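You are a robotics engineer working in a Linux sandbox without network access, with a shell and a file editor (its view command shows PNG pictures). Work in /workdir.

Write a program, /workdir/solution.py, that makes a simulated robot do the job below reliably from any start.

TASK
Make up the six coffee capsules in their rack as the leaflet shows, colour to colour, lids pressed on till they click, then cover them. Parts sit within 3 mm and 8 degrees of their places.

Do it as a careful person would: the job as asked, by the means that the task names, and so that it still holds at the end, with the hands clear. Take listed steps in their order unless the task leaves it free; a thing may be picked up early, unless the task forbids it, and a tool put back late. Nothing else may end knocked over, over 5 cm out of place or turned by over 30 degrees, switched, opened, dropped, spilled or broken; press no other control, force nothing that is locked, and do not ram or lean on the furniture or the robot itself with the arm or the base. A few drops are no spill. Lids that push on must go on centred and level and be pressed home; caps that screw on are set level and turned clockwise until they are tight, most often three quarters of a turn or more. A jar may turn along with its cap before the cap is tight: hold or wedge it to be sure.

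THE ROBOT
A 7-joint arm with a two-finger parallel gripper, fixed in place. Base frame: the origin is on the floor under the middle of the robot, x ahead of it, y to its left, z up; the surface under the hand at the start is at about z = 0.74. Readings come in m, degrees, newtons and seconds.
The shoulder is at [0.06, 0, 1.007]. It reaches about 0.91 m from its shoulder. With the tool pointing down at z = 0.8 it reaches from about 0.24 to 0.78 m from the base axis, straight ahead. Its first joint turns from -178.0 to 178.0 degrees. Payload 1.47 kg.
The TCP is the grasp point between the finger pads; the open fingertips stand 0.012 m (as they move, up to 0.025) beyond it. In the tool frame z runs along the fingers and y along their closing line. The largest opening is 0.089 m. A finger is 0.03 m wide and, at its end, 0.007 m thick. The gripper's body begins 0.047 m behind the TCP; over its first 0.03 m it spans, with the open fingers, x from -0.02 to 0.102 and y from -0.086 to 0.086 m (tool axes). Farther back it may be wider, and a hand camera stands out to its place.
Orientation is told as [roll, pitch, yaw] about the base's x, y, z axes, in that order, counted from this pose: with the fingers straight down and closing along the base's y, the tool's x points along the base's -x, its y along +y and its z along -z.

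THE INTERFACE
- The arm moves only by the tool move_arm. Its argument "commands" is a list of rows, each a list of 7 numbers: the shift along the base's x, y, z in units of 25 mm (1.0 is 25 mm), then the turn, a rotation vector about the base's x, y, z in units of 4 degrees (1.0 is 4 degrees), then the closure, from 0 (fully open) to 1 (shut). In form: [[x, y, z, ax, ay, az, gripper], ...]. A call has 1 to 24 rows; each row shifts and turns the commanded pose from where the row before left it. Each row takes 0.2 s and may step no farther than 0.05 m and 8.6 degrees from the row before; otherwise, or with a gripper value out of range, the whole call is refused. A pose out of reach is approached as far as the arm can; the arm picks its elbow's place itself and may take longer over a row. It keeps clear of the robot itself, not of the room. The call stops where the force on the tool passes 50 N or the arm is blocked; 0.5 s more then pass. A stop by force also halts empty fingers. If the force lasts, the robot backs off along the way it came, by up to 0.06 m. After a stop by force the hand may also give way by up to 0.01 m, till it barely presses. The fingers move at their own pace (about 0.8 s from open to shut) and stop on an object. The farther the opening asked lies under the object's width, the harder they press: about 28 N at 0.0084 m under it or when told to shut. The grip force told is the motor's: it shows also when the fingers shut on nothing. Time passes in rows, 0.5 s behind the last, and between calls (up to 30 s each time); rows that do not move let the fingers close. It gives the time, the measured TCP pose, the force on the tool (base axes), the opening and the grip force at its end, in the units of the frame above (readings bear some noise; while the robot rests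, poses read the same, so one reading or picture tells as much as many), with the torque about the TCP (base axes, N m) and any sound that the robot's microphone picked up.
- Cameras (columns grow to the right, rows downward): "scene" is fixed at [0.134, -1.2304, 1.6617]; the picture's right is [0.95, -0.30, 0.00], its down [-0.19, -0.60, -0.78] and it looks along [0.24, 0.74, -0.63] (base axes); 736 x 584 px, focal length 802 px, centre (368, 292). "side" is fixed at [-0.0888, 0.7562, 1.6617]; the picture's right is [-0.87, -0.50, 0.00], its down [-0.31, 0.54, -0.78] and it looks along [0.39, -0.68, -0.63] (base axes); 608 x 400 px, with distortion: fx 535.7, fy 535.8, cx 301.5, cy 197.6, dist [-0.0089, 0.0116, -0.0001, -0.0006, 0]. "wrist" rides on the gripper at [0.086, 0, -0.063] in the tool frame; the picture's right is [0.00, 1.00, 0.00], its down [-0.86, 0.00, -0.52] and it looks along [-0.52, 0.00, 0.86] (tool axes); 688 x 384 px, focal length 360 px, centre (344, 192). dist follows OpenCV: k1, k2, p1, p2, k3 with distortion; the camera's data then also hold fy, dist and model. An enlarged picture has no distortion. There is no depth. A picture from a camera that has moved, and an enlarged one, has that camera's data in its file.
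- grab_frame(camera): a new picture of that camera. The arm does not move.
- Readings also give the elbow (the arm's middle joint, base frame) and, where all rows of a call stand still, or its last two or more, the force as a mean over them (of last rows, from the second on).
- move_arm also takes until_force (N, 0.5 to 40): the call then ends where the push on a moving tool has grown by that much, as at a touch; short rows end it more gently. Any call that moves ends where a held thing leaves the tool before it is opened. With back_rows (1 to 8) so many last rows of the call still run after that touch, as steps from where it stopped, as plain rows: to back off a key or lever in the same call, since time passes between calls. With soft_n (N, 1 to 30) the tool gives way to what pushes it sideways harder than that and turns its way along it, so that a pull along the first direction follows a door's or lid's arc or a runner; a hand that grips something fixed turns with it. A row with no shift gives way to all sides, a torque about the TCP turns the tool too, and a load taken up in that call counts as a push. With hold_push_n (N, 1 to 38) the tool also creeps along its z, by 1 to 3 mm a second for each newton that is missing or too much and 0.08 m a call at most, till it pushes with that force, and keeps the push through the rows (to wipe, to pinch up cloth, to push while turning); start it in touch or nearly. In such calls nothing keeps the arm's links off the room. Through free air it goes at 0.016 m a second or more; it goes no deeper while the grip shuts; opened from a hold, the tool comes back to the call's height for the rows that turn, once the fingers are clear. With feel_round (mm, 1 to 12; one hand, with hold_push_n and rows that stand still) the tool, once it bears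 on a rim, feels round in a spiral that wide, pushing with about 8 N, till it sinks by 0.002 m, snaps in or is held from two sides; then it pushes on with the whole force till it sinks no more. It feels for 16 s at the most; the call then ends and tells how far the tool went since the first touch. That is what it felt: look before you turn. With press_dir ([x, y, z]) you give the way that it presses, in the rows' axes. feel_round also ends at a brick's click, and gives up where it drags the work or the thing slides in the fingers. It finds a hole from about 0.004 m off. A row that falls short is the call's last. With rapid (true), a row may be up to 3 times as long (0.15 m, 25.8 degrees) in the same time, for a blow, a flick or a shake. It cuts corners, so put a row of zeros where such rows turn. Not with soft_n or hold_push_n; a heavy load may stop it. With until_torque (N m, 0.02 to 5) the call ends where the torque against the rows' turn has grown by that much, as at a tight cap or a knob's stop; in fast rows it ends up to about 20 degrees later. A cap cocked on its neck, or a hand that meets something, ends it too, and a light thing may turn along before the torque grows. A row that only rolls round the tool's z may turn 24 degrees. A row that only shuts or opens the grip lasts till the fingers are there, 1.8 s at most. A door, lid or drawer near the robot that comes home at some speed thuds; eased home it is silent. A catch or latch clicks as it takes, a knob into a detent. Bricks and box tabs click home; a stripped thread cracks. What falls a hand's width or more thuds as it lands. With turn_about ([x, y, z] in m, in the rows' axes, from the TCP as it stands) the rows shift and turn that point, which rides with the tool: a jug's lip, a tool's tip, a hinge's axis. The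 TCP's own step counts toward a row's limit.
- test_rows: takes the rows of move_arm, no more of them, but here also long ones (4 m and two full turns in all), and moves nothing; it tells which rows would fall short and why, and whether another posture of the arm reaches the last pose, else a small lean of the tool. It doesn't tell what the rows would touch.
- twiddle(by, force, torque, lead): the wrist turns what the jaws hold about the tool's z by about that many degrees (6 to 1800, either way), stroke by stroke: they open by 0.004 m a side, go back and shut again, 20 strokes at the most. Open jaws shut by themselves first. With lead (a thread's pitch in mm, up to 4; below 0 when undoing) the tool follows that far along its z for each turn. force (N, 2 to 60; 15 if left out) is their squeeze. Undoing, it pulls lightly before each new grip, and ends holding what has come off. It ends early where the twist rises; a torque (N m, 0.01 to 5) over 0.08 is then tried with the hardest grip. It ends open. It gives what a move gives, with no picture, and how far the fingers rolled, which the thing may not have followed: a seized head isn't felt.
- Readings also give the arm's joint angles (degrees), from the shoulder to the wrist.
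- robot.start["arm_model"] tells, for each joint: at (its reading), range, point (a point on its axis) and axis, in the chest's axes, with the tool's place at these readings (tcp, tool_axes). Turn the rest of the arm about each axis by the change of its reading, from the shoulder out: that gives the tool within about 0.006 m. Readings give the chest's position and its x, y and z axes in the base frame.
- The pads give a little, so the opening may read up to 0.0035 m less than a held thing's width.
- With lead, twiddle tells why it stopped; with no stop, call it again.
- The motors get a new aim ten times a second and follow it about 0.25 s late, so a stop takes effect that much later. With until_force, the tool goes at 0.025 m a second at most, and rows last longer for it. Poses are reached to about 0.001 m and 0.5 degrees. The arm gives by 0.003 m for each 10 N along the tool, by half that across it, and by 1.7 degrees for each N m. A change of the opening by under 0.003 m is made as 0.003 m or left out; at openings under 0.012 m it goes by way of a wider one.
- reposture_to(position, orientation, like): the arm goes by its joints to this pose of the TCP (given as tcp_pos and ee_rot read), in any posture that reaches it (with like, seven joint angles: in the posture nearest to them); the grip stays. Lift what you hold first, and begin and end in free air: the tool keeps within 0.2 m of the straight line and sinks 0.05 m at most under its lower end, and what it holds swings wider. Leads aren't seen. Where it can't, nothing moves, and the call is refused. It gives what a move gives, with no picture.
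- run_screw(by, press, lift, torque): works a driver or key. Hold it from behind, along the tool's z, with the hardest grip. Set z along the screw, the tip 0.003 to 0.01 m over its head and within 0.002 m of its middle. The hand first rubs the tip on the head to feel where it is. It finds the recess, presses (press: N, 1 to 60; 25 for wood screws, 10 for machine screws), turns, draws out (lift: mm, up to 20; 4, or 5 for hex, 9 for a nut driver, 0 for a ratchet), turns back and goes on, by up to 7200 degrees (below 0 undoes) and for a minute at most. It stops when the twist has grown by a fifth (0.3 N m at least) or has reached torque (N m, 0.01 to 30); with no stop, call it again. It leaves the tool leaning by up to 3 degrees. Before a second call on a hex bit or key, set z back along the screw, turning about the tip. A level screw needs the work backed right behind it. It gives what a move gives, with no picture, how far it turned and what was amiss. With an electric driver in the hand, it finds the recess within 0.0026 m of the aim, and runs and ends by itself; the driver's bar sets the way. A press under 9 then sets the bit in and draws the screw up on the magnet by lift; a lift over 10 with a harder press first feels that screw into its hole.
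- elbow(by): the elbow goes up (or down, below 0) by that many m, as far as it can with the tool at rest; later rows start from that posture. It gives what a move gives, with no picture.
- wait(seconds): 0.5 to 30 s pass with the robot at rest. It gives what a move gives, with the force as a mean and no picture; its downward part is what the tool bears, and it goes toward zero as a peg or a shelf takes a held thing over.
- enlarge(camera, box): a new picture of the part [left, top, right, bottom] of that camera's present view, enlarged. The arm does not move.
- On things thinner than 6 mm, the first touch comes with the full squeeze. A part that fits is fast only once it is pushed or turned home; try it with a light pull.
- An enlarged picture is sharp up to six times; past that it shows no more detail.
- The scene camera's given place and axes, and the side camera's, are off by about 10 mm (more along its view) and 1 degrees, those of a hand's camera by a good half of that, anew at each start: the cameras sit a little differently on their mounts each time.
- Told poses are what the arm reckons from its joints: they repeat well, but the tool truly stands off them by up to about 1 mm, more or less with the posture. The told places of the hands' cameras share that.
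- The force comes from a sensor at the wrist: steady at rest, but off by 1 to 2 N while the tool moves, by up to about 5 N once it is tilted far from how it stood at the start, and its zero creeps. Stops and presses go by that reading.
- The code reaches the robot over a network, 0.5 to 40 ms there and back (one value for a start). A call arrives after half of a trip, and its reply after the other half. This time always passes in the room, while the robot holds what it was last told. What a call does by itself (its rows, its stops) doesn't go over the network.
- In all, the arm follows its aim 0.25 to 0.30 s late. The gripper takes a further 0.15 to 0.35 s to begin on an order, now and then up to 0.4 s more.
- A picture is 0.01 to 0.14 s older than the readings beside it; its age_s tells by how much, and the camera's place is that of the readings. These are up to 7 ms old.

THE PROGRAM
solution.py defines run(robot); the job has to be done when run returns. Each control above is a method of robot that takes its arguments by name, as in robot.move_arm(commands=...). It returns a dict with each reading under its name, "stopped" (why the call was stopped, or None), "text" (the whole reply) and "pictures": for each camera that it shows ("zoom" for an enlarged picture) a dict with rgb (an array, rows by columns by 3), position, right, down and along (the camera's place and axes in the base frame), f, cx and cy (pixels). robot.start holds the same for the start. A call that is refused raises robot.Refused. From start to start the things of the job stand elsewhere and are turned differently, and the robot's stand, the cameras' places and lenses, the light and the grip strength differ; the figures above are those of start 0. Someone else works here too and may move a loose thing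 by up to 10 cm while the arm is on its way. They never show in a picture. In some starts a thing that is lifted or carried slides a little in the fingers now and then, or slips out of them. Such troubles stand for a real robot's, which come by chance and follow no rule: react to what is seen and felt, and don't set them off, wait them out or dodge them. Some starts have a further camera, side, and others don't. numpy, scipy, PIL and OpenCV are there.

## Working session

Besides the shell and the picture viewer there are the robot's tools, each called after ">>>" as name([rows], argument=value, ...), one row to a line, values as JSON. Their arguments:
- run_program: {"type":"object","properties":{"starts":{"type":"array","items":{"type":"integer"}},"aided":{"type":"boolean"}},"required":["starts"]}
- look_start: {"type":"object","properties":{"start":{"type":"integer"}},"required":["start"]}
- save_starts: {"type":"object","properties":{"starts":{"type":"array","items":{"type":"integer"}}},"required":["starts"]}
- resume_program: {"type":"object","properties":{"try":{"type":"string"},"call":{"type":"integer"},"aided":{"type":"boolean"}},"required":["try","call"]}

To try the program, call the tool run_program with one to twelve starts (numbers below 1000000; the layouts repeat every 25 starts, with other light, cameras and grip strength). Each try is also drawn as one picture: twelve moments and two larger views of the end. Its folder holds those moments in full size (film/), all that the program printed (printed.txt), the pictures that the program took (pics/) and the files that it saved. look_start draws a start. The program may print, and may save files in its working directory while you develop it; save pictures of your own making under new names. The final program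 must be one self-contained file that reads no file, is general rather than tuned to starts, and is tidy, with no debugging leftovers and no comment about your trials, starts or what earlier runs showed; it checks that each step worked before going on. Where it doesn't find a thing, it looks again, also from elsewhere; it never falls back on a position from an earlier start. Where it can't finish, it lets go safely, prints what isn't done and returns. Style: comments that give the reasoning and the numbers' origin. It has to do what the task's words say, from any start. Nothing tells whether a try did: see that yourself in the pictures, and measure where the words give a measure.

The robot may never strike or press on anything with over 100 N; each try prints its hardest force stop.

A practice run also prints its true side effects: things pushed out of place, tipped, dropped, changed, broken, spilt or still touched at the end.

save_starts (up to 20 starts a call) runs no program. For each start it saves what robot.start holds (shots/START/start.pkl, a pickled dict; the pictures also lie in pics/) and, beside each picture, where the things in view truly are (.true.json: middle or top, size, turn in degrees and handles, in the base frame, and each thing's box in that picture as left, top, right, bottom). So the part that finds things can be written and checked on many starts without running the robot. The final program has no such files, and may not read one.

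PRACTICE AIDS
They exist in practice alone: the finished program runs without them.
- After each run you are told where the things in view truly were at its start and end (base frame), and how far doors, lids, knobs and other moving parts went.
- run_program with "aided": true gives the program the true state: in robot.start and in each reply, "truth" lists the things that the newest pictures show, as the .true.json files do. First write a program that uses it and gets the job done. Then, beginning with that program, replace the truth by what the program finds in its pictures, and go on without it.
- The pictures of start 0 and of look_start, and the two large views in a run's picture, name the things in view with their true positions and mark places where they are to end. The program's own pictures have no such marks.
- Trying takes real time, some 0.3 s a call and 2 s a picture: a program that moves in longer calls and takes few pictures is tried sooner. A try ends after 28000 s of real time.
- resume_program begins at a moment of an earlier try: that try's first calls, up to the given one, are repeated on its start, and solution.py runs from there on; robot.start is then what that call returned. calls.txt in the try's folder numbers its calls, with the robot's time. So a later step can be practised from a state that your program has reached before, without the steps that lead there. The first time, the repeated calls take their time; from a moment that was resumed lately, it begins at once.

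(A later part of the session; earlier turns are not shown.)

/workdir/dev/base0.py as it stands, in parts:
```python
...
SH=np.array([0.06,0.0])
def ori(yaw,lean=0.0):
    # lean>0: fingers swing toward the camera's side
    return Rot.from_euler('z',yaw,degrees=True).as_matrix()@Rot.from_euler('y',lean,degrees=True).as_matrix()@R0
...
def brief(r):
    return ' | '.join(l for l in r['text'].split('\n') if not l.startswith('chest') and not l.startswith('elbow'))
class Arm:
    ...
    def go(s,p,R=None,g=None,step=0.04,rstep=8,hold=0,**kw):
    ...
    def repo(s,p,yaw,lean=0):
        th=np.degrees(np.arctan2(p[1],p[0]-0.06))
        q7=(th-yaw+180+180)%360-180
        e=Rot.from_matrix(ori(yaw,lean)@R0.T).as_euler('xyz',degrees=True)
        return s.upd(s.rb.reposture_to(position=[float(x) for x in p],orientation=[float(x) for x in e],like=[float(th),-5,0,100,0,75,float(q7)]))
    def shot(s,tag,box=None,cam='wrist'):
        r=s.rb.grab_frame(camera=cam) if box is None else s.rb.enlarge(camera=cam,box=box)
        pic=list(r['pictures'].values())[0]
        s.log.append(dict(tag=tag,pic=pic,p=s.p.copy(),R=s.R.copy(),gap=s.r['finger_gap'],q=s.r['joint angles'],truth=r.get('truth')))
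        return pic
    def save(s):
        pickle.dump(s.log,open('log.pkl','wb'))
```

>>> run_program(starts=[0])

```text
start 0: the program ran to its end; ended at 65 s after 76 calls; force stops 0; side effects: none; picture: runs/004_start0/film.png
truly, at the start (base frame, m): red capsule cup middle [0.425, 0.173, 0.753], turned 86.0 degrees; red coffee pad middle [0.322, 0.054, 0.749], turned 12.0 degrees; red capsule cup middle [0.569, -0.007, 0.753], turned 32.0 degrees; red coffee pad middle [0.628, 0.064, 0.749], turned -147.0 degrees; gold capsule cup middle [0.438, 0.031, 0.753], turned -86.0 degrees; gold coffee pad middle [0.227, -0.245, 0.749], turned 164.0 degrees; gold capsule cup middle [0.287, -0.09, 0.753], turned -67.0 degrees; gold coffee pad middle [0.356, 0.109, 0.749], turned -95.0 degrees; teal capsule cup middle [0.503, 0.159, 0.753], turned -46.0 degrees; teal coffee pad middle [0.397, 0.275, 0.749], turned -163.0 degrees; teal capsule cup middle [0.593, -0.192, 0.753], turned 50.0 degrees; teal coffee pad middle [0.377, -0.012, 0.749], turned -59.0 degrees; clear cover middle [0.536, -0.569, 0.769], turned 87.0 degrees; red capsule lid middle [0.431, -0.394, 0.745], turned 23.0 degrees; red capsule lid middle [0.306, -0.398, 0.745], turned 90.0 degrees; gold capsule lid middle [0.308, -0.487, 0.745], turned -178.0 degrees
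truly, at the end (base frame, m): red capsule cup middle [0.425, 0.173, 0.753], turned 86.0 degrees; red coffee pad middle [0.322, 0.054, 0.749], turned 12.0 degrees; red capsule cup middle [0.569, -0.007, 0.753], turned 32.0 degrees; red coffee pad middle [0.628, 0.064, 0.749], turned -147.0 degrees; gold capsule cup middle [0.438, 0.031, 0.753], turned -86.0 degrees; gold coffee pad middle [0.227, -0.245, 0.749], turned 164.0 degrees; gold capsule cup middle [0.287, -0.09, 0.753], turned -67.0 degrees; gold coffee pad middle [0.356, 0.109, 0.749], turned -95.0 degrees; teal capsule cup middle [0.503, 0.159, 0.753], turned -46.0 degrees; teal coffee pad middle [0.397, 0.275, 0.749], turned -163.0 degrees; teal capsule cup middle [0.593, -0.192, 0.753], turned 50.0 degrees; teal coffee pad middle [0.377, -0.012, 0.749], turned -59.0 degrees; clear cover middle [0.537, -0.569, 0.769], turned 87.0 degrees; red capsule lid middle [0.431, -0.394, 0.745], turned 23.0 degrees; red capsule lid middle [0.306, -0.398, 0.745], turned 90.0 degrees; gold capsule lid middle [0.308, -0.487, 0.745], turned -178.0 degrees
```

```bash
cd /workdir; grep -E '^(grip|touch)' runs/004_start0/out.txt | cut -d'|' -f1-8 | sed 's/ft_torque[^|]*|//' | cut -c1-260; python3 - <<'E'
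import pickle
from PIL import Image
L=pickle.load(open('/workdir/runs/004_start0/log.pkl','rb'))
ims=[L[i]['pic']['rgb'] for i in (0,2,3,10,12,18,22,26,31)]
import numpy as np
Image.fromarray(np.vstack([np.hstack(ims[i:i+3]) for i in (0,3,6)])).save('/tmp/a.png')
for l in L[:22:4]:
    p=l['pic']; A=np.array([p['right'],p['down'],p['along']]).T
    print(np.round(l['R'].T@(p['position']-l['p']),4), np.round(l['R'].T@A,4).T.tolist())
E
```

```text
grip 0 t: 28.0 | tcp_pos: [0.4308, -0.4895, 0.7909] | ee_rot: [0.1, 0.2, 130.1] | wrist_force: [0.0, 0.1, 0.0] | mean force: [-0.01, 0.06, -0.03] |  finger_gap: 0.0889 | finger_force: 0.0 
touch stopped in row 15: the force on the tool changed by as much as was asked; the commanded pose now lies on the row's line, as far along as the tool got t: 31.4 | tcp_pos: [0.4312, -0.4895, 0.753] | ee_rot: [0.1, 0.2, 130.2] | wrist_force: [-0.2, 0.5, 0.9] 
grip 0.2 t: 33.4 | tcp_pos: [0.4297, -0.4901, 0.7748] | ee_rot: [0.0, -0.1, 129.6] | wrist_force: [0.1, -0.1, -0.1] | mean force: [0.04, 0.02, -0.12] |  finger_gap: 0.071 | finger_force: 0.0 
touch stopped in row 7: the force on the tool changed by as much as was asked; the commanded pose now lies on the row's line, as far along as the tool got t: 35.4 | tcp_pos: [0.4296, -0.4897, 0.759] | ee_rot: [0.0, 0.0, 130.1] | wrist_force: [0.1, -0.2, 0.3] |
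grip 0.35 t: 37.3 | tcp_pos: [0.43, -0.4904, 0.7747] | ee_rot: [0.0, -0.1, 129.9] | wrist_force: [0.2, 0.0, 0.0] | mean force: [0.11, 0.01, -0.03] |  finger_gap: 0.0581 | finger_force: 0.0 
touch stopped in row 7: the force on the tool changed by as much as was asked; the commanded pose now lies on the row's line, as far along as the tool got t: 39.1 | tcp_pos: [0.4303, -0.4908, 0.762] | ee_rot: [0.0, -0.1, 129.9] | wrist_force: [0.0, 0.4, 0.4] |
grip 0.45 t: 41.2 | tcp_pos: [0.4297, -0.4898, 0.7749] | ee_rot: [0.0, -0.1, 129.9] | wrist_force: [0.2, 0.0, 0.0] | mean force: [0.19, 0.0, 0.02] |  finger_gap: 0.0488 | finger_force: 0.1 
touch stopped in row 6: the force on the tool changed by as much as was asked; the commanded pose now lies on the row's line, as far along as the tool got t: 42.9 | tcp_pos: [0.4298, -0.4901, 0.7632] | ee_rot: [0.0, -0.1, 129.9] | wrist_force: [0.0, 0.0, 0.4] 
grip 0.55 t: 44.8 | tcp_pos: [0.4302, -0.4895, 0.7753] | ee_rot: [0.0, 0.1, 130.3] | wrist_force: [0.1, 0.0, -0.2] | mean force: [0.15, 0.01, -0.17] |  finger_gap: 0.0402 | finger_force: 0.1 
touch stopped in row 6: the force on the tool changed by as much as was asked; the commanded pose now lies on the row's line, as far along as the tool got t: 46.4 | tcp_pos: [0.4302, -0.49, 0.7644] | ee_rot: [0.0, 0.1, 130.3] | wrist_force: [-0.1, 0.1, 0.4] | 
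grip 0.63 t: 48.3 | tcp_pos: [0.4298, -0.4891, 0.7749] | ee_rot: [0.0, 0.1, 129.8] | wrist_force: [-0.1, 0.2, 0.0] | mean force: [-0.05, 0.3, -0.06] |  finger_gap: 0.0328 | finger_force: 0.0 
touch stopped in row 5: the force on the tool changed by as much as was asked; the commanded pose now lies on the row's line, as far along as the tool got t: 49.9 | tcp_pos: [0.4297, -0.4902, 0.7653] | ee_rot: [0.0, 0.1, 129.9] | wrist_force: [-0.1, 0.4, 0.5] 
grip 0.72 t: 51.8 | tcp_pos: [0.4294, -0.4894, 0.7748] | ee_rot: [0.0, 0.1, 129.9] | wrist_force: [0.1, 0.2, -0.2] | mean force: [0.1, 0.14, -0.19] |  finger_gap: 0.025 | finger_force: 0.1 
touch stopped in row 5: the force on the tool changed by as much as was asked; the commanded pose now lies on the row's line, as far along as the tool got t: 53.4 | tcp_pos: [0.4301, -0.4902, 0.7655] | ee_rot: [0.0, 0.1, 129.9] | wrist_force: [0.1, 0.2, 0.5] |
grip 0.8 t: 55.3 | tcp_pos: [0.4301, -0.4894, 0.7751] | ee_rot: [0.3, -0.3, 129.9] | wrist_force: [0.2, -0.1, -0.1] | mean force: [0.15, -0.08, -0.07] |  finger_gap: 0.0179 | finger_force: 0.1 
touch stopped in row 6: the force on the tool changed by as much as was asked; the commanded pose now lies on the row's line, as far along as the tool got t: 56.9 | tcp_pos: [0.4303, -0.4901, 0.7658] | ee_rot: [0.1, 0.0, 130.1] | wrist_force: [0.3, 0.1, 0.5] |
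grip 0.9 t: 58.8 | tcp_pos: [0.4297, -0.4893, 0.7745] | ee_rot: [-0.3, -0.3, 130.1] | wrist_force: [0.4, 0.0, 0.0] | mean force: [0.41, 0.04, -0.02] |  finger_gap: 0.0082 | finger_force: 0.1 
touch stopped in row 5: the force on the tool changed by as much as was asked; the commanded pose now lies on the row's line, as far along as the tool got t: 60.4 | tcp_pos: [0.4297, -0.4897, 0.7656] | ee_rot: [-0.3, -0.3, 130.1] | wrist_force: [0.2, 0.2, 0.5]
grip 1.0 t: 62.2 | tcp_pos: [0.4298, -0.4898, 0.7753] | ee_rot: [0.0, 0.4, 130.0] | wrist_force: [0.1, 0.2, 0.1] | mean force: [0.04, 0.19, 0.11] |  finger_gap: 0.0 | finger_force: 22.7 
touch stopped in row 6: the force on the tool changed by as much as was asked; the commanded pose now lies on the row's line, as far along as the tool got t: 63.9 | tcp_pos: [0.4299, -0.4905, 0.7649] | ee_rot: [0.0, 0.4, 130.0] | wrist_force: [0.3, 0.1, 0.5] |
[ 0.0852 -0.0013 -0.0639] [[0.0006, 1.0, -0.0], [-0.8568, 0.0005, -0.5156], [-0.5156, 0.0004, 0.8568]]
[ 0.0852 -0.0014 -0.0634] [[0.0001, 1.0, 0.0008], [-0.8566, 0.0006, -0.516], [-0.5159, -0.0006, 0.8566]]
[ 0.0853 -0.0012 -0.0637] [[0.0005, 1.0, 0.0017], [-0.8557, 0.0013, -0.5174], [-0.5175, -0.0011, 0.8557]]
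[ 0.0857 -0.0015 -0.0636] [[-0.0004, 1.0, 0.0002], [-0.8563, -0.0003, -0.5165], [-0.5165, -0.0004, 0.8563]]
[ 0.0853 -0.0016 -0.0638] [[-0.0001, 1.0, -0.0011], [-0.8559, -0.0007, -0.5172], [-0.5172, 0.0009, 0.8559]]
[ 0.0853 -0.0014 -0.0634] [[-0.0005, 1.0, 0.0003], [-0.8565, -0.0002, -0.5162], [-0.5163, -0.0005, 0.8565]]
```

View /tmp/a.png

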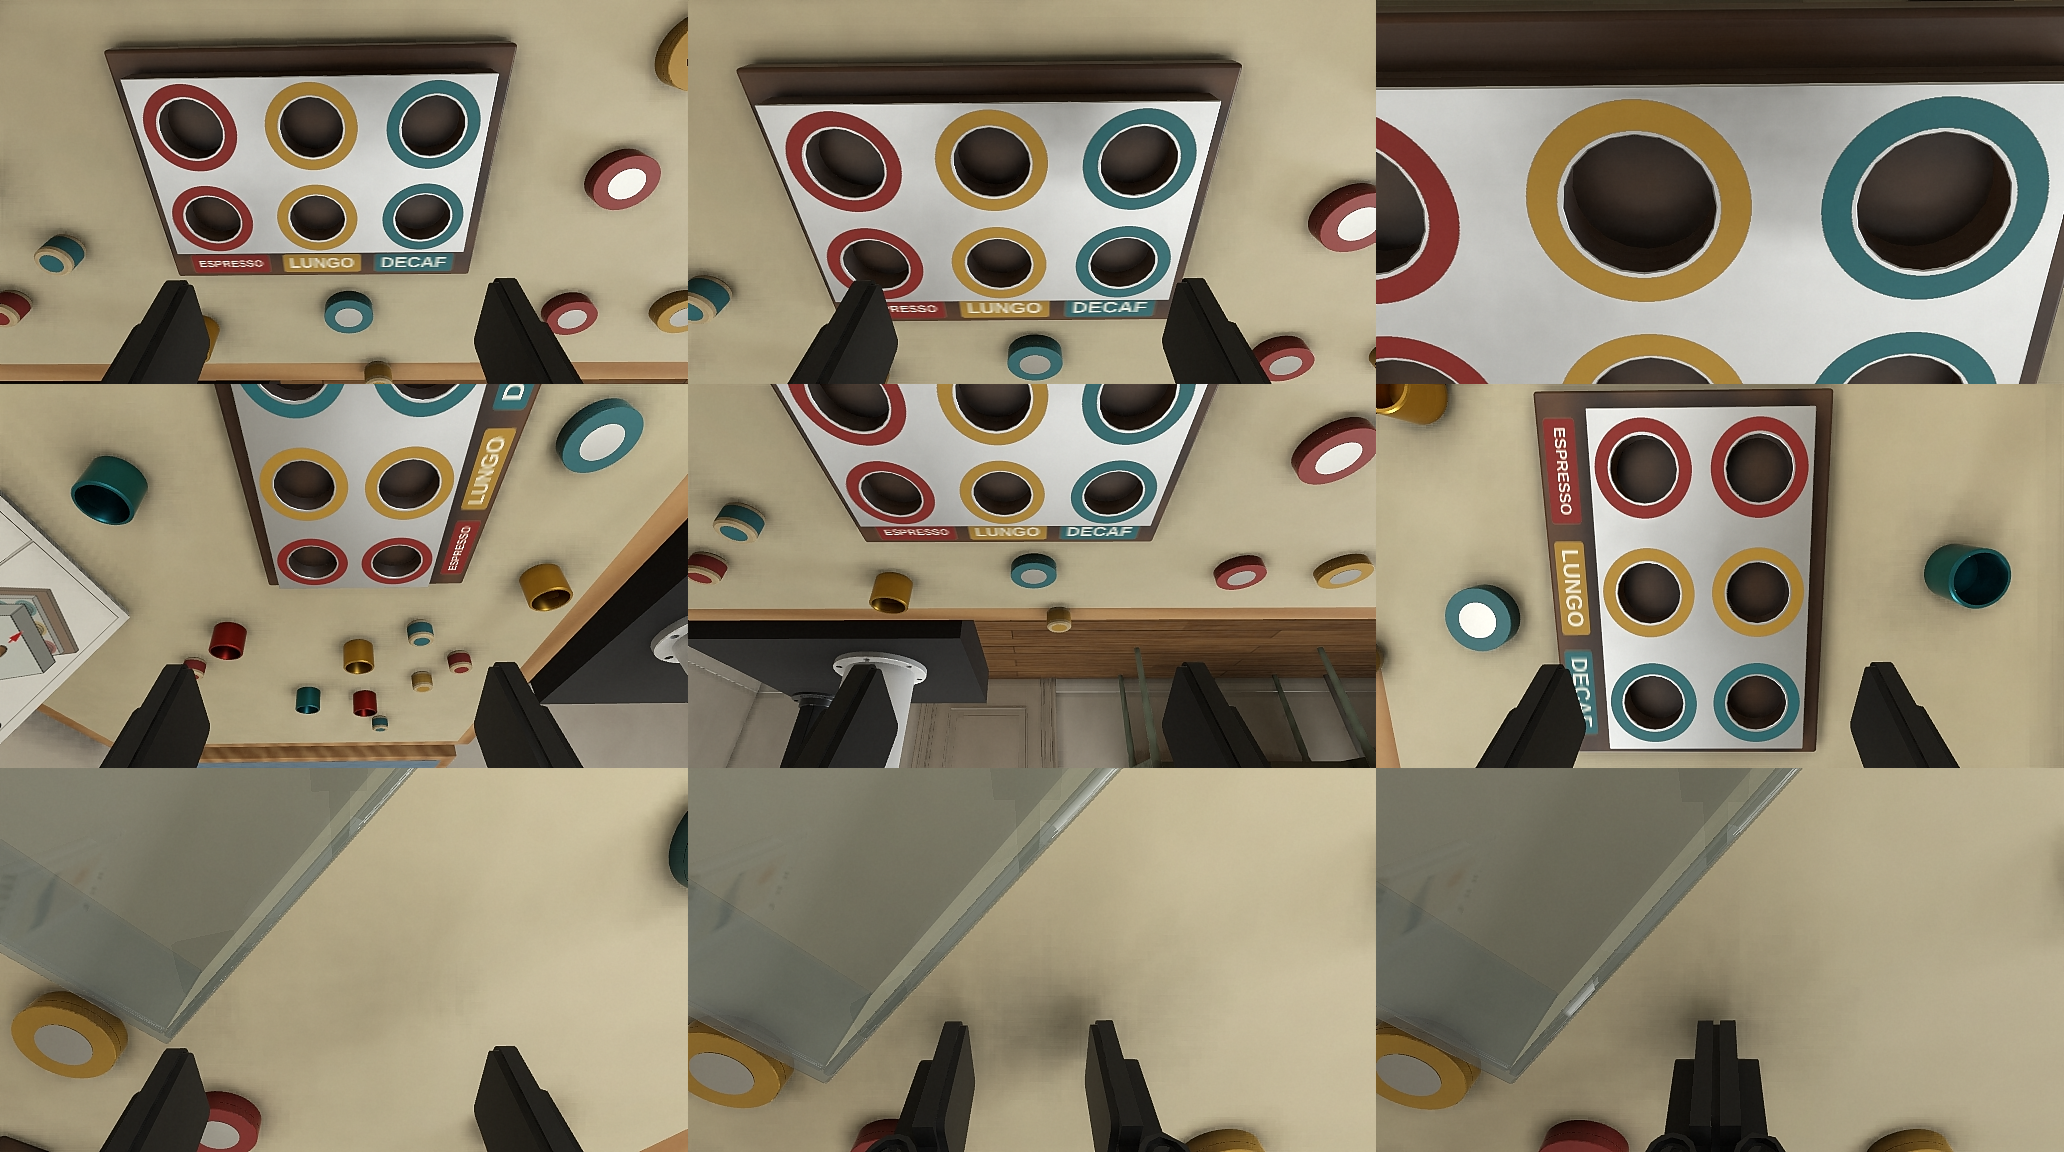

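```bash
cd /workdir/dev; cat > m1.py <<'E'
import pickle, numpy as np, cv2
from scipy.optimize import least_squares
from scipy.spatial.transform import Rotation as Rot
from scipy.ndimage import map_coordinates
L=[l for l in pickle.load(open('../runs/004_start0/log.pkl','rb')) if l['tag'].startswith('rack')]
def cam(p,c):
    A=np.array([p['right'],p['down'],p['along']]).T
    u,_,v=np.linalg.svd(A);A=u@v
    return p['position']+A@c[:3],A@Rot.from_rotvec(c[3:6]).as_matrix()
def proj(p,c,X):
    o,A=cam(p,c); q=(X-o)@A
    return q[...,:2]/q[...,2:]*p['f']*(1+c[6])+[p['cx'],p['cy']]
def model(x,ang):
    cx,cy,z,yaw,px,py,r=x
    H=np.array([[i*px/2,j*py] for i in (-1,1) for j in (-1,0,1)])
    P=H[:,None]+r*np.c_[np.cos(ang),np.sin(ang)][None]
    c,s=np.cos(yaw),np.sin(yaw)
    P=P.reshape(-1,2)@np.array([[c,s],[-s,c]])+[cx,cy]
    return np.c_[P,np.full(len(P),z)]
ang=np.linspace(0,2*np.pi,48,endpoint=False)
x=np.array([0.455,-0.217,0.762,0.,0.056,0.066,0.025]); c=np.zeros(7)
def rect(p,c,z,ctr,half=0.13,res=0.0004):
    g=np.arange(-half,half,res); X=np.stack([*np.meshgrid(ctr[0]-g,ctr[1]-g,indexing='ij'),np.full((len(g),len(g)),z)],-1)
    uv=proj(p,c,X).astype(np.float32); return cv2.remap(p['rgb'],uv[...,0]-.5,uv[...,1]-.5,cv2.INTER_LINEAR)
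if __name__=='__main__':
  for it,reach in enumerate([0.009,0.005,0.003,0.002,0.0012,0.001]):
    obs=[]
    for l in L:
        p=l['pic']; img=p['rgb'].astype(float)
        P=model(x,ang); x2=x.copy(); x2[6]+=0.001; N=(model(x2,ang)-P)/0.001
        t=np.linspace(-reach,reach,41)
        uv=proj(p,c,P[:,None]+N[:,None]*t[None,:,None])
        ok=((uv>1)&(uv<[686,382])).all((1,2))
        pr=np.stack([map_coordinates(img[...,k],[uv[...,1]-.5,uv[...,0]-.5],order=1) for k in range(3)],-1)
        if it<3: f=pr.max(-1)-pr.min(-1)
        else:
            d=pr[:,:5].mean(1)-pr[:,-5:].mean(1); f=(pr*(d/np.linalg.norm(d,axis=1,keepdims=True).clip(1e-6))[:,None]).sum(-1)
        from scipy.ndimage import gaussian_filter1d
        g=-gaussian_filter1d(f,1.5,axis=1,order=1)
        k=g[:,1:-1].argmax(1)+1; i=np.arange(len(k))
        ok&=(f[:,:20].max(1)-f[:,20:].min(1)>30)&(pr[:,-1].min(-1)>60)
        dk=0.5*(g[i,k-1]-g[i,k+1])/(g[i,k-1]-2*g[i,k]+g[i,k+1]-1e-9)
        tt=t[k]+dk.clip(-1,1)*(t[1]-t[0])
        e=proj(p,c,P+N*tt[:,None])
        T=proj(p,c,P+np.cross([0,0,1],N)*1e-4)-proj(p,c,P); n=np.c_[T[:,1],-T[:,0]]; n/=np.linalg.norm(n,axis=1,keepdims=True)
        obs.append((p,ok,e,n))
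    def res(v,split=False):
        P=model(v[:7],ang); r=[((proj(p,v[7:],P[ok])-e[ok])*n[ok]).sum(1)*360/p['f'] for p,ok,e,n in obs]
        return r if split else np.concatenate(r+[v[7:10]/0.005*.3,v[10:13]/0.01*.3,v[13:]/0.01])
    s=least_squares(res,np.r_[x,c],loss='soft_l1',f_scale=0.3,x_scale=1e-3)
    x,c=s.x[:7],s.x[7:]
    print(x.round(5),(c[:3]*1e3).round(2),np.degrees(c[3:6]).round(2),c[6].round(4),np.median(abs(s.fun)).round(3))
  print([np.median(abs(r)).round(2) for r in res(s.x,True)])
  # per-view rack position
  for p,ok,e,n in obs:
    f=lambda v:((proj(p,c,model(np.r_[v,x[4:]],ang)[ok])-e[ok])*n[ok]).sum(1)
    q=least_squares(f,x[:4],loss='soft_l1',f_scale=.3,x_scale=1e-3); print(((q.x-x[:4])*1e3).round(2),np.median(abs(q.fun)).round(2))
  pickle.dump((x,c),open('cal0.pkl','wb'))
  from PIL import Image
  Image.fromarray(np.hstack([rect(L[18]['pic'],c,x[2],x[:2]),rect(L[0]['pic'],c,x[2],x[:2]),rect(L[0]['pic'],c,0.75,x[:2])])).save('/tmp/a.png')
E
python3 m1.py
```

```text
[ 0.44788 -0.20611  0.77022  0.01855  0.05619  0.06348  0.01894] [ 7.02  1.79 -4.91] [-0.26 -1.14 -0.37] 0.0162 3.46
[ 0.44675 -0.20074  0.76363  0.00215  0.05932  0.06521  0.02359] [ 1.78 -1.71 -4.26] [0.74 0.05 0.51] -0.009 0.83
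[ 0.44621 -0.20006  0.76253 -0.00124  0.05983  0.06587  0.02494] [ 3.56 -3.97 -6.43] [ 0.25 -0.41  0.54] -0.0014 0.18
[ 0.44621 -0.20005  0.76258 -0.00151  0.05982  0.06588  0.02509] [ 3.67 -3.92 -6.4 ] [ 0.26 -0.44  0.55] -0.0016 0.182
[ 0.44621 -0.20005  0.76258 -0.00155  0.05982  0.06587  0.02509] [ 3.69 -3.91 -6.41] [ 0.26 -0.44  0.55] -0.0015 0.187
[ 0.44621 -0.20005  0.76258 -0.00153  0.05982  0.06587  0.02509] [ 3.69 -3.91 -6.4 ] [ 0.26 -0.44  0.55] -0.0015 0.187
[np.float64(0.19), np.float64(0.18), np.float64(0.16), np.float64(0.08), np.float64(0.16), np.float64(0.09), np.float64(0.17), np.float64(0.23), np.float64(0.22), np.float64(0.22), np.float64(0.24), np.float64(0.21), np.float64(0.43), np.float64(0.6), np.float64(0.2), np.float64(0.15), np.float64(0.18), np.float64(0.18), np.float64(0.21), np.float64(0.33), np.float64(0.19), np.float64(0.12)]
[-0.08 -0.04  0.18 -0.38] 0.1
[-0.11 -0.01  0.11 -0.04] 0.14
[-0.   -0.06 -0.09  0.04] 0.11
[ 0.04 -0.04 -0.02 -0.23] 0.14
[-0.1   0.03 -0.18  0.1 ] 0.12
[-0.04 -0.02 -0.04  0.4 ] 0.21
[ 0.04 -0.   -0.15  0.95] 0.13
[ 0.12 -0.13  0.11  0.89] 0.16
[ 0.08 -0.02  0.06  0.89] 0.17
[ 0.09 -0.05  0.19  1.96] 0.21
[-0.2   0.13 -0.02  0.12] 0.12
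[-0.21  0.08 -0.05  0.24] 0.19
[ 0.08  0.15 -0.35 -1.79] 0.14
[ 0.11  0.16 -0.46 -2.5 ] 0.13
[-0.12 -0.12 -0.07 -1.11] 0.12
[-0.08 -0.06  0.04 -1.07] 0.15
[-0.    0.14  0.31 -0.8 ] 0.12
[ 0.01  0.17  0.38 -1.66] 0.14
[ 0.05  0.21  0.2  -0.15] 0.13
[ 0.07  0.35  0.27 -0.07] 0.16
[-0.17 -0.11 -0.1  -1.72] 0.1
[ 0.04  0.12 -0.   -0.15] 0.11
```

View /tmp/a.png

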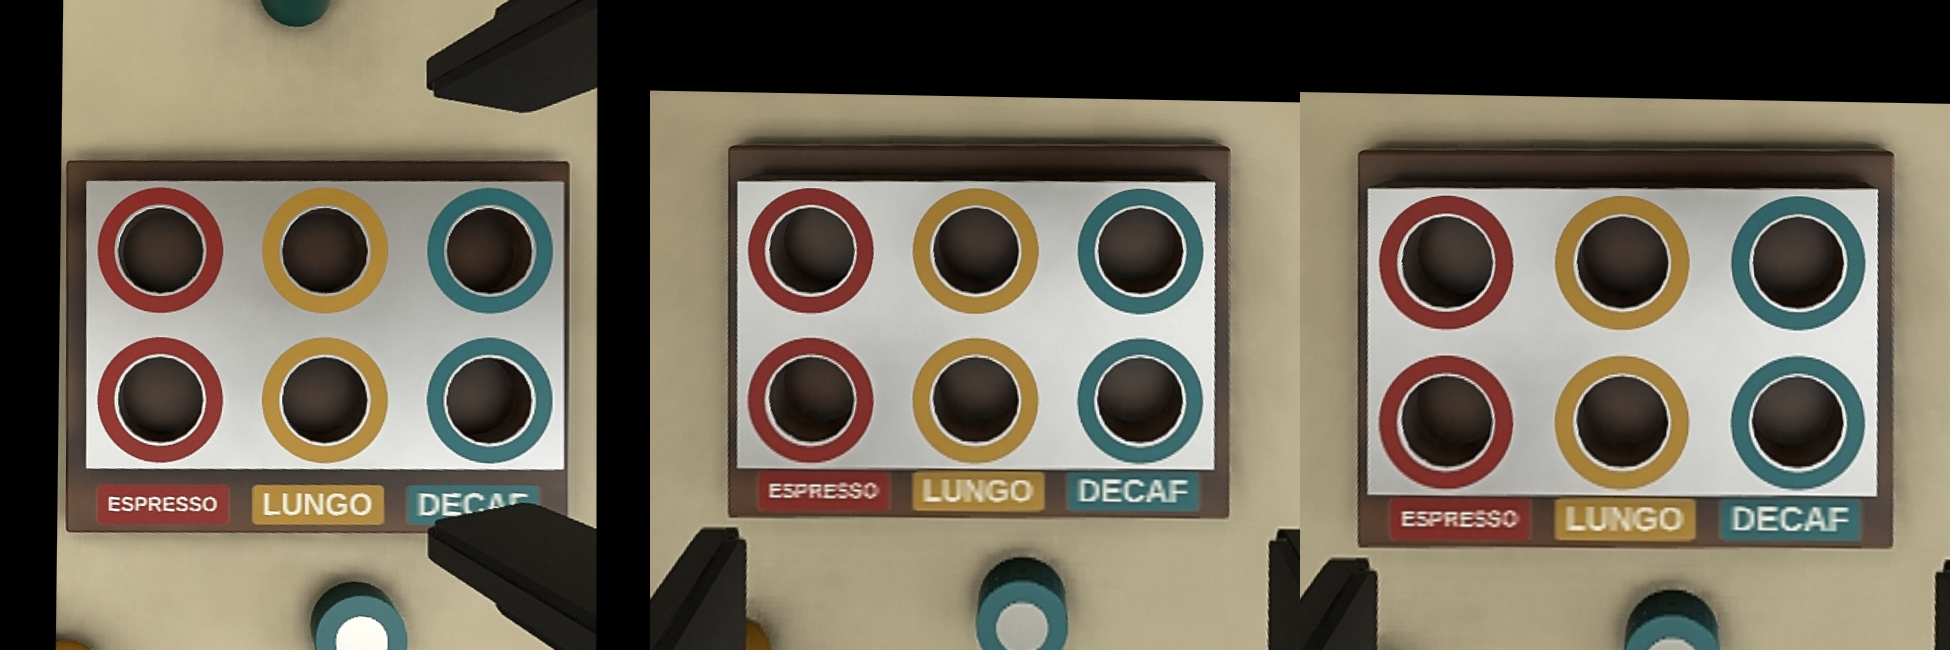

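```bash
cd /workdir/dev; cat > v0.py <<'E'
import pickle, numpy as np, cv2, json, glob
from scipy.optimize import least_squares
from scipy.spatial.transform import Rotation as Rot
from scipy.ndimage import map_coordinates, gaussian_filter1d, maximum_filter
from m1 import cam, proj, model, ang
def find_rack(p,c=np.zeros(7),res=0.003):
    gx=np.arange(-0.4,0.95,res); gy=np.arange(-0.95,0.95,res)
    X=np.stack([*np.meshgrid(gx,gy,indexing='ij'),np.full((len(gx),len(gy)),0.762)],-1)
    o,A=cam(p,c); front=((X-o)@A[:,2])>0.05
    uv=proj(p,c,X).astype(np.float32); uv[~front]=-10
    im=cv2.remap(p['rgb'],uv[...,0]-.5,uv[...,1]-.5,cv2.INTER_LINEAR).astype(np.float32)
    im=im+10
    chroma=(im.max(-1)-im.min(-1))
    k=np.hypot(*np.meshgrid(*[np.arange(-10,11)*res]*2))
    def mean(m,lo,hi):
        w=((k>=lo)&(k<hi)).astype(np.float32); return cv2.filter2D(m,-1,w/w.sum())
    ring=mean(im,0.019,0.0245); hole=mean(im,0,0.015); 
    v=im.max(-1)
    s=np.minimum(mean(chroma,0.019,0.0245)-mean(chroma,0,0.015), mean(v,0.019,0.0245)-mean(v,0,0.015))/mean(v,0.019,0.0245)
    s=np.clip(s,0,0.25)
    pk=np.argwhere((s==maximum_filter(s,9))&(s>0.1))
    best=(0,)
    sm=cv2.GaussianBlur(s,(0,0),1.0)
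    for yaw in np.radians(np.arange(0,180,3)):
        H=np.array([[i*0.03,j*0.066] for i in (-1,1) for j in (-1,0,1)])@np.array([[np.cos(yaw),np.sin(yaw)],[-np.sin(yaw),np.cos(yaw)]])
        sh=np.round(H/res).astype(int)
        st=np.array([np.roll(sm,(-a,-b),(0,1)) for a,b in sh])
        t=st.min(0)+st.mean(0)
        i=np.unravel_index(t.argmax(),t.shape)
        if t[i]>best[0]: best=(t[i],gx[i[0]],gy[i[1]],yaw,st.min(0)[i])
    return best
def calib(pics,x):
    c=np.zeros(7); x=np.array(x)
    G=[0.06,0.066,0.0251]
    for it,reach in enumerate([0.007,0.005,0.004,0.003,0.003]):
        obs=[]
        for p in pics:
            img=p['rgb'].astype(float)
            P=model(np.r_[x,G],ang); N=(model(np.r_[x,G[:2],G[2]+.001],ang)-P)/0.001
            t=np.linspace(-reach,reach,41)
            uv=proj(p,c,P[:,None]+N[:,None]*t[None,:,None])
            ok=((uv>1)&(uv<[686,382])).all((1,2))
            pr=np.stack([map_coordinates(img[...,k],[uv[...,1]-.5,uv[...,0]-.5],order=1) for k in range(3)],-1)
            f=pr.max(-1)-pr.min(-1)
            g=-gaussian_filter1d(f,1.5,axis=1,order=1)
            k=g[:,1:-1].argmax(1)+1; i=np.arange(len(k))
            ok&=(f[:,:20].max(1)-f[:,20:].min(1)>20)&(pr[:,-1].min(-1)>50)
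            dk=0.5*(g[i,k-1]-g[i,k+1])/(g[i,k-1]-2*g[i,k]+g[i,k+1]-1e-9)
            tt=t[k]+dk.clip(-1,1)*(t[1]-t[0])
            e=proj(p,c,P+N*tt[:,None])
            T=proj(p,c,P+np.cross([0,0,1],N)*1e-4)-proj(p,c,P); n=np.c_[T[:,1],-T[:,0]]; n/=np.linalg.norm(n,axis=1,keepdims=True)
            obs.append((p,ok,e,n))
        def res(v):
            P=model(np.r_[v[:4],G],ang); cc=np.r_[v[4:],0]
            return np.concatenate([((proj(p,cc,P[ok])-e[ok])*n[ok]).sum(1) for p,ok,e,n in obs]+[v[4:7]/0.005*2,v[7:10]/0.01*2,[(v[2]-0.7623)/0.0003]])
        s=least_squares(res,np.r_[x,c[:6]],loss='soft_l1',f_scale=0.5,x_scale=1e-3)
        x,c=s.x[:4],np.r_[s.x[4:],0]
    return x,c,np.median(abs(s.fun))
def truth(st):
    T={}
    for f in glob.glob(f'../shots/{st}/pics/*.true.json'):
        for t in json.load(open(f))['things']: T[(t['name'],tuple(t['centre']))]=t
    return list(T.values())
if __name__=='__main__':
    out={}
    for st in range(12):
        L=pickle.load(open(f'../runs/003_start{st}/log.pkl','rb'))
        S=pickle.load(open(f'../shots/{st}/start.pkl','rb'))
        R=[find_rack(l['pic']) for l in L]
        print(st,[round(float(r[-1]),2) for r in R],'start pics',[np.round(find_rack(p)[1:],2).tolist() for p in S['pictures'].values()])
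        b=max(R,key=lambda r:r[0])
        x,c,m=calib([l['pic'] for l,r in zip(L,R) if r[-1]>0.08],[b[1],b[2],0.762,b[3]])
        print('   ',x.round(4),np.hypot(x[0]-.06,x[1]).round(3),(c[:3]*1e3).round(1),np.degrees(c[3:6]).round(2),m.round(2))
        out[st]=(x,c)
    pickle.dump(out,open('cal.pkl','wb'))
E
time python3 v0.py
```

```text
0 [0.05, 0.14, 0.14, 0.13, 0.11, 0.01, 0.15, 0.11] start pics [[0.44, -0.18, 0.0, 0.08], [0.46, -0.2, 0.0, 0.17], [-0.11, -0.2, 3.09, 0.14]]
    [ 0.4506 -0.1955  0.7622  0.0174] 0.437 [ 2.7  1.8 -6. ] [ 0.26 -0.11 -0.36] 0.3
1 [0.09, 0.03, 0.11, 0.11, 0.12, 0.02, 0.1, 0.12] start pics [[0.44, -0.06, 0.0, 0.12], [0.39, -0.06, 0.0, 0.15], [-0.17, -0.27, 2.98, 0.14]]
    [ 0.4502 -0.044   0.7623  0.0151] 0.393 [-0.5  1.6 -2.5] [ 0.16  0.54 -0.01] 0.31
2 [0.08, 0.07, 0.07, 0.14, 0.02, 0.12, 0.17, 0.09] start pics [[-0.16, 0.14, 3.09, 0.11], [0.49, -0.2, 0.05, 0.09], [-0.3, 0.17, 2.36, 0.0]]
    [0.6952 0.4792 0.7623 1.5709] 0.796 [-0.  0. -0.] [-0. -0. -0.] 0.0
3 [0.08, 0.06, 0.09, 0.06, 0.11, 0.09] start pics [[0.54, -0.01, 0.0, 0.08], [0.55, 0.0, 0.0, 0.07], [-0.16, 0.06, 3.09, 0.08]]
    [0.5453 0.0011 0.7623 0.0033] 0.485 [ 0.   0.9 -6.5] [ 0.02 -0.09 -0.05] 0.29
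4 [0.09, 0.09, 0.11, 0.2, 0.06, 0.11] start pics [[0.58, 0.37, 0.79, 0.13], [0.73, -0.23, 1.05, 0.08], [0.55, 0.38, 0.79, 0.1]]
    [-0.0035  0.7793  0.7623  2.3627] 0.782 [ 0.  -0.1  0.1] [-0.  0.  0.] 0.37
5 [0.09, 0.08, 0.11, 0.06, 0.0, 0.12, 0.19] start pics [[0.44, 0.29, 0.79, 0.06], [0.43, 0.35, 0.79, 0.08], [-0.27, -0.34, 2.78, 0.17]]
    [-0.1947 -0.0554  0.7623  1.0472] 0.261 [ 0.  0. -0.] [-0.  0.  0.] 0.0
6 [0.15, 0.09, 0.06, 0.22, 0.0, 0.15] start pics [[-0.03, 0.84, 2.78, 0.17], [0.45, 0.38, 0.84, 0.09], [0.04, 0.86, 2.72, 0.14]]
    [0.053  0.8833 0.7623 2.3561] 0.883 [-0.  0. -0.] [-0. -0. -0.] 0.0
7 [0.07, 0.06, 0.08, 0.16, 0.09, 0.09, 0.17] start pics [[0.51, 0.28, 0.79, 0.12], [0.46, 0.32, 0.79, 0.1], [0.46, 0.32, 0.79, 0.06]]
    [-0.1792 -0.0312  0.7623  0.9945] 0.241 [ 0.  0. -0.] [-0.  0.  0.] 0.0
8 [0.07, 0.07, 0.08, 0.05, 0.11, 0.1] start pics [[0.48, 0.37, 0.79, 0.05], [0.49, 0.35, 0.79, 0.1], [-0.05, 0.87, 2.72, 0.03]]
    [-0.1985  0.086   0.7623  1.5163] 0.272 [ 0.1  0.4 -0.5] [-0.08  0.06  0.05] 0.17
9 [0.09, 0.05, 0.08, 0.16, 0.0, 0.05, 0.04] start pics [[0.49, 0.06, 0.0, 0.05], [0.5, 0.05, 0.0, 0.1], [0.49, -0.68, 1.57, 0.1]]
    [0.4964 0.052  0.7623 0.0063] 0.44 [-2.1 -0.3 -3.7] [ 0.52 -0.09 -0.23] 0.3
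10 [0.05, 0.06, 0.09, 0.08, 0.1, 0.14, 0.18] start pics [[0.05, 0.87, 0.73, 0.15], [0.49, 0.27, 0.79, 0.1], [-0.15, -0.23, 2.98, 0.07]]
    [-0.1783 -0.0535  0.7623  1.047 ] 0.244 [-0. -0.  0.] [ 0. -0. -0.] 0.0
11 [0.11, 0.19, 0.2, 0.19, 0.02, 0.04, 0.07] start pics [[0.54, -0.0, 0.0, 0.05], [0.55, 0.01, 0.0, 0.2], [0.63, 0.68, 1.57, 0.12]]
    [ 0.5478 -0.0012  0.7623 -0.0022] 0.488 [-4.1  1.  -0. ] [ 1.02 -0.39  0.09] 0.26
real	0m29.652s
user	0m29.093s
sys	0m1.173s
```

```bash
cd /workdir/dev; cat > v1.py <<'E'
from v0 import *
out={}
for st in range(12):
    L=pickle.load(open(f'../runs/003_start{st}/log.pkl','rb'))
    R=[find_rack(l['pic']) for l in L]
    ok=[0.35<np.hypot(r[1]-.06,r[2])<0.66 and r[1]>0.35 and r[-1]>0.04 for r in R]
    b=max([r for r,o in zip(R,ok) if o],key=lambda r:r[0])
    yaw=b[3] if b[3]<2 else b[3]-np.pi
    x,c,m=calib([l['pic'] for l,r in zip(L,R) if np.hypot(r[1]-b[1],r[2]-b[2])<0.02],[b[1],b[2],0.762,yaw])
    print(st,x.round(4),np.hypot(x[0]-.06,x[1]).round(3),(c[:3]*1e3).round(1),np.degrees(c[3:6]).round(2),m.round(2))
    out[st]=(x,c)
pickle.dump(out,open('cal.pkl','wb'))
E
python3 v1.py; cat > v2.py <<'E'
from v0 import *
import matplotlib; matplotlib.use('Agg'); import matplotlib.pyplot as plt
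C=pickle.load(open('cal.pkl','rb'))
D={}
a=np.linspace(0,6.28,12,endpoint=False); U=np.c_[np.cos(a),np.sin(a),0*a]
for st in range(12):
    x,c=C[st]
    for l in pickle.load(open(f'../runs/003_start{st}/log.pkl','rb')):
        p=l['pic']; img=p['rgb'].astype(float)
        def samp(P):
            uv=proj(p,c,P)
            if not ((uv>3)&(uv<[684,275])).all(): return None
            return np.stack([map_coordinates(img[...,k],[uv[...,1]-.5,uv[...,0]-.5],order=1) for k in range(3)],-1)
        T=truth(st)
        tb=[samp(np.r_[t['centre'][:2],0.74]+U*0.045) for t in T if 'cover' not in t['name']]
        tb=[t for t in tb if t is not None]
        if len(tb)<2: continue
        tb=np.vstack(tb); ref=np.median(tb,0)
        D.setdefault('table',[]).append(np.log((tb+8)/(ref+8)))
        if len(tb)>60: print(st,ref.round(),end='; ')
        for t in T:
            n=t['name'].split(); P=np.r_[t['centre'][:2],t['foot_top_z'][1]]
            S={'cup':[(n[0]+' cup',P+U*.014),(n[0]+' cup',P+U*.008)],'pad':[(n[0]+' pad',P+U*.003),('cream',P+U*.0105)],'lid':[(n[0]+' lid',P+U*.016),('foil',P+U*.005)],'cover':[('knob',P+U*.004),('cover',P+U*.045-[0,0,.022])]}[n[-1]]
            for k,Q in S:
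                s=samp(Q)
                if s is not None: D.setdefault(k,[]).append(np.log((s+8)/(ref+8)))
fig,ax=plt.subplots(1,2,figsize=(20,10))
for i,(k,v) in enumerate(sorted(D.items())):
    v=np.vstack(v); A=v[:,0]-v[:,1]; B=v[:,1]-v[:,2]; col=plt.cm.tab20(i)
    ax[0].plot(A,B,'.',ms=2,label=k,color=col); ax[1].plot(B,v.mean(1),'.',ms=2,color=col)
    print('\n',k,[np.percentile(q,[5,50,95]).round(2).tolist() for q in (A,B,v[:,1])],end='')
ax[0].legend(markerscale=8); ax[0].grid(); plt.tight_layout(); plt.savefig('/tmp/a.png',dpi=70)
E
python3 v2.py
```

```text
0 [ 0.4489 -0.1955  0.7623  0.016 ] 0.435 [ 4.3  2.5 -6.2] [ 0.47 -0.16 -0.28] 0.27
1 [ 0.4474 -0.0453  0.7623  0.0106] 0.39 [ 5.1  2.3 -5.3] [0.49 0.09 0.04] 0.24
2 [0.455  0.475  0.7623 1.0996] 0.618 [0. 0. 0.] [0. 0. 0.] 0.0
3 [0.5476 0.0019 0.7623 0.0033] 0.488 [-2.9  0.4 -6. ] [-0.17  0.01 -0.01] 0.26
4 [0.5296 0.391  0.7623 0.7907] 0.611 [-2.4  2.6 -8.8] [-0.1  -0.28 -0.01] 0.24
5 [0.423  0.3542 0.7623 0.7884] 0.507 [-2.3 -0.3 -6.4] [ 0.11 -0.08 -0.14] 0.28
6 [0.4642 0.3872 0.7623 0.7874] 0.56 [ -0.    0.9 -15.2] [-0.13 -0.09 -0.05] 0.26
7 [0.4564 0.3139 0.7623 0.788 ] 0.506 [0.3 1.2 7.1] [ 0.12 -0.41 -0.32] 0.34
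8 [0.4982 0.3469 0.7623 0.7749] 0.559 [ 0.5 -0.5  1.7] [-0.47  0.   -0.03] 0.26
9 [0.4975 0.052  0.7623 0.0028] 0.441 [-3.8 -0.3 -4.7] [ 0.51 -0.04 -0.14] 0.32
10 [0.4923 0.2852 0.7623 0.7928] 0.518 [ 2.6  1.2 -5.7] [-0.47  0.57  0.78] 0.28
11 [ 0.5476 -0.002   0.7623 -0.0034] 0.488 [-0.9  0.5 -0.6] [ 1.03 -0.77  0.  ] 0.25Traceback (most recent call last):
  File "/workdir/dev/v2.py", line 2, in <module>
    import matplotlib; matplotlib.use('Agg'); import matplotlib.pyplot as plt
    ^^^^^^^^^^^^^^^^^
ModuleNotFoundError: No module named 'matplotlib'
```

View /tmp/a.png

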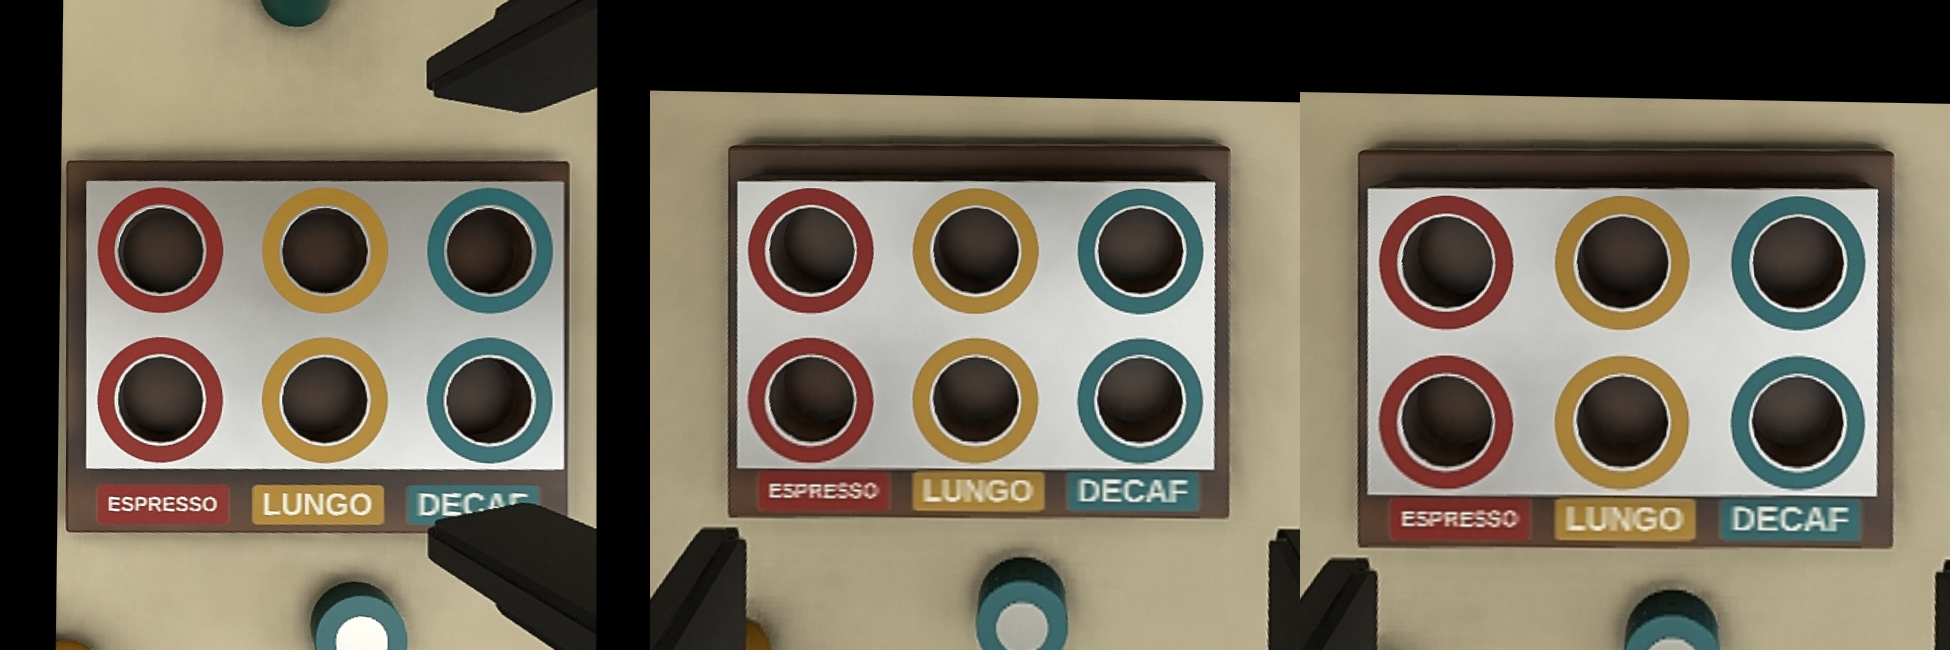

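```bash
cd /workdir/dev; cat > ex3.py <<'E'
RK={0:(.449,-.197,0),1:(.447,-.045,0),2:(.51,-.2,0),3:(.548,0,0),4:(.53,.391,45),5:(.423,.354,45),6:(.464,.387,45),7:(.456,.314,45),8:(.498,.347,45),9:(.497,.052,0),10:(.492,.285,45),11:(.548,0,0)}
ST={0:.2585,1:.4415,2:.3189,3:.369,4:.4608,5:.0906,6:.1505,7:.315,8:.4105,9:.3089,10:.4393,11:.4408}
def run(robot):
    a=Arm(robot); out=open('out.txt','w')
    st=min(ST,key=lambda k:abs(ST[k]-a.p[0])); c=np.array(RK[st][:2]); y0=RK[st][2]
    T=robot.start['truth']
    a.repo([c[0],c[1],1.0],y0+90)
    for yaw,z,lean in [(90,0.95,0),(60,0.88,0),(120,0.88,0),(180,0.87,0),(240,0.88,0),(300,0.88,0),(270,0.9,15)]:
        r=a.go([c[0],c[1],z],ori(y0+yaw,lean)); print(brief(r),file=out)
        a.shot('rack')
    a.go([c[0],c[1],0.97],ori(y0+180))
    T=sorted(T,key=lambda t:np.arctan2(t['centre'][1],t['centre'][0]-.06))
    for i,t in enumerate(T):
        p=np.array(t['centre'][:2]); d=p-SH; r=np.hypot(*d); th=np.degrees(np.arctan2(d[1],d[0]))
        lean=0
        if r>0.68: lean=35; q=SH+d/r*(r-0.1); yaw=th+180; z=0.9
        else: q=p; yaw=th+[60,300][int(i>7)]; z=0.87
        a.go([a.p[0],a.p[1],0.95]); 
        if i==0 or abs(yaw-last)>90:
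            mid=SH+d/r*0.45; a.go([*mid,1.0],ori(th+180)); a.repo([*mid,1.0],yaw,0)
        last=yaw
        a.go([*q,0.95 if not lean else 0.92],ori(yaw,-lean if 0 else lean)); r=a.go([*q,z]); print(t['name'],brief(r),file=out)
        a.shot(t['name'])
    a.save()
E
python3 - <<'E'
exec(open('base0.py').read())
print(ori(180,35).round(2))
E
cat base0.py ex3.py > ../solution.py
```

```text
[[ 0.82 -0.    0.57]
 [-0.   -1.   -0.  ]
 [ 0.57  0.   -0.82]]
```

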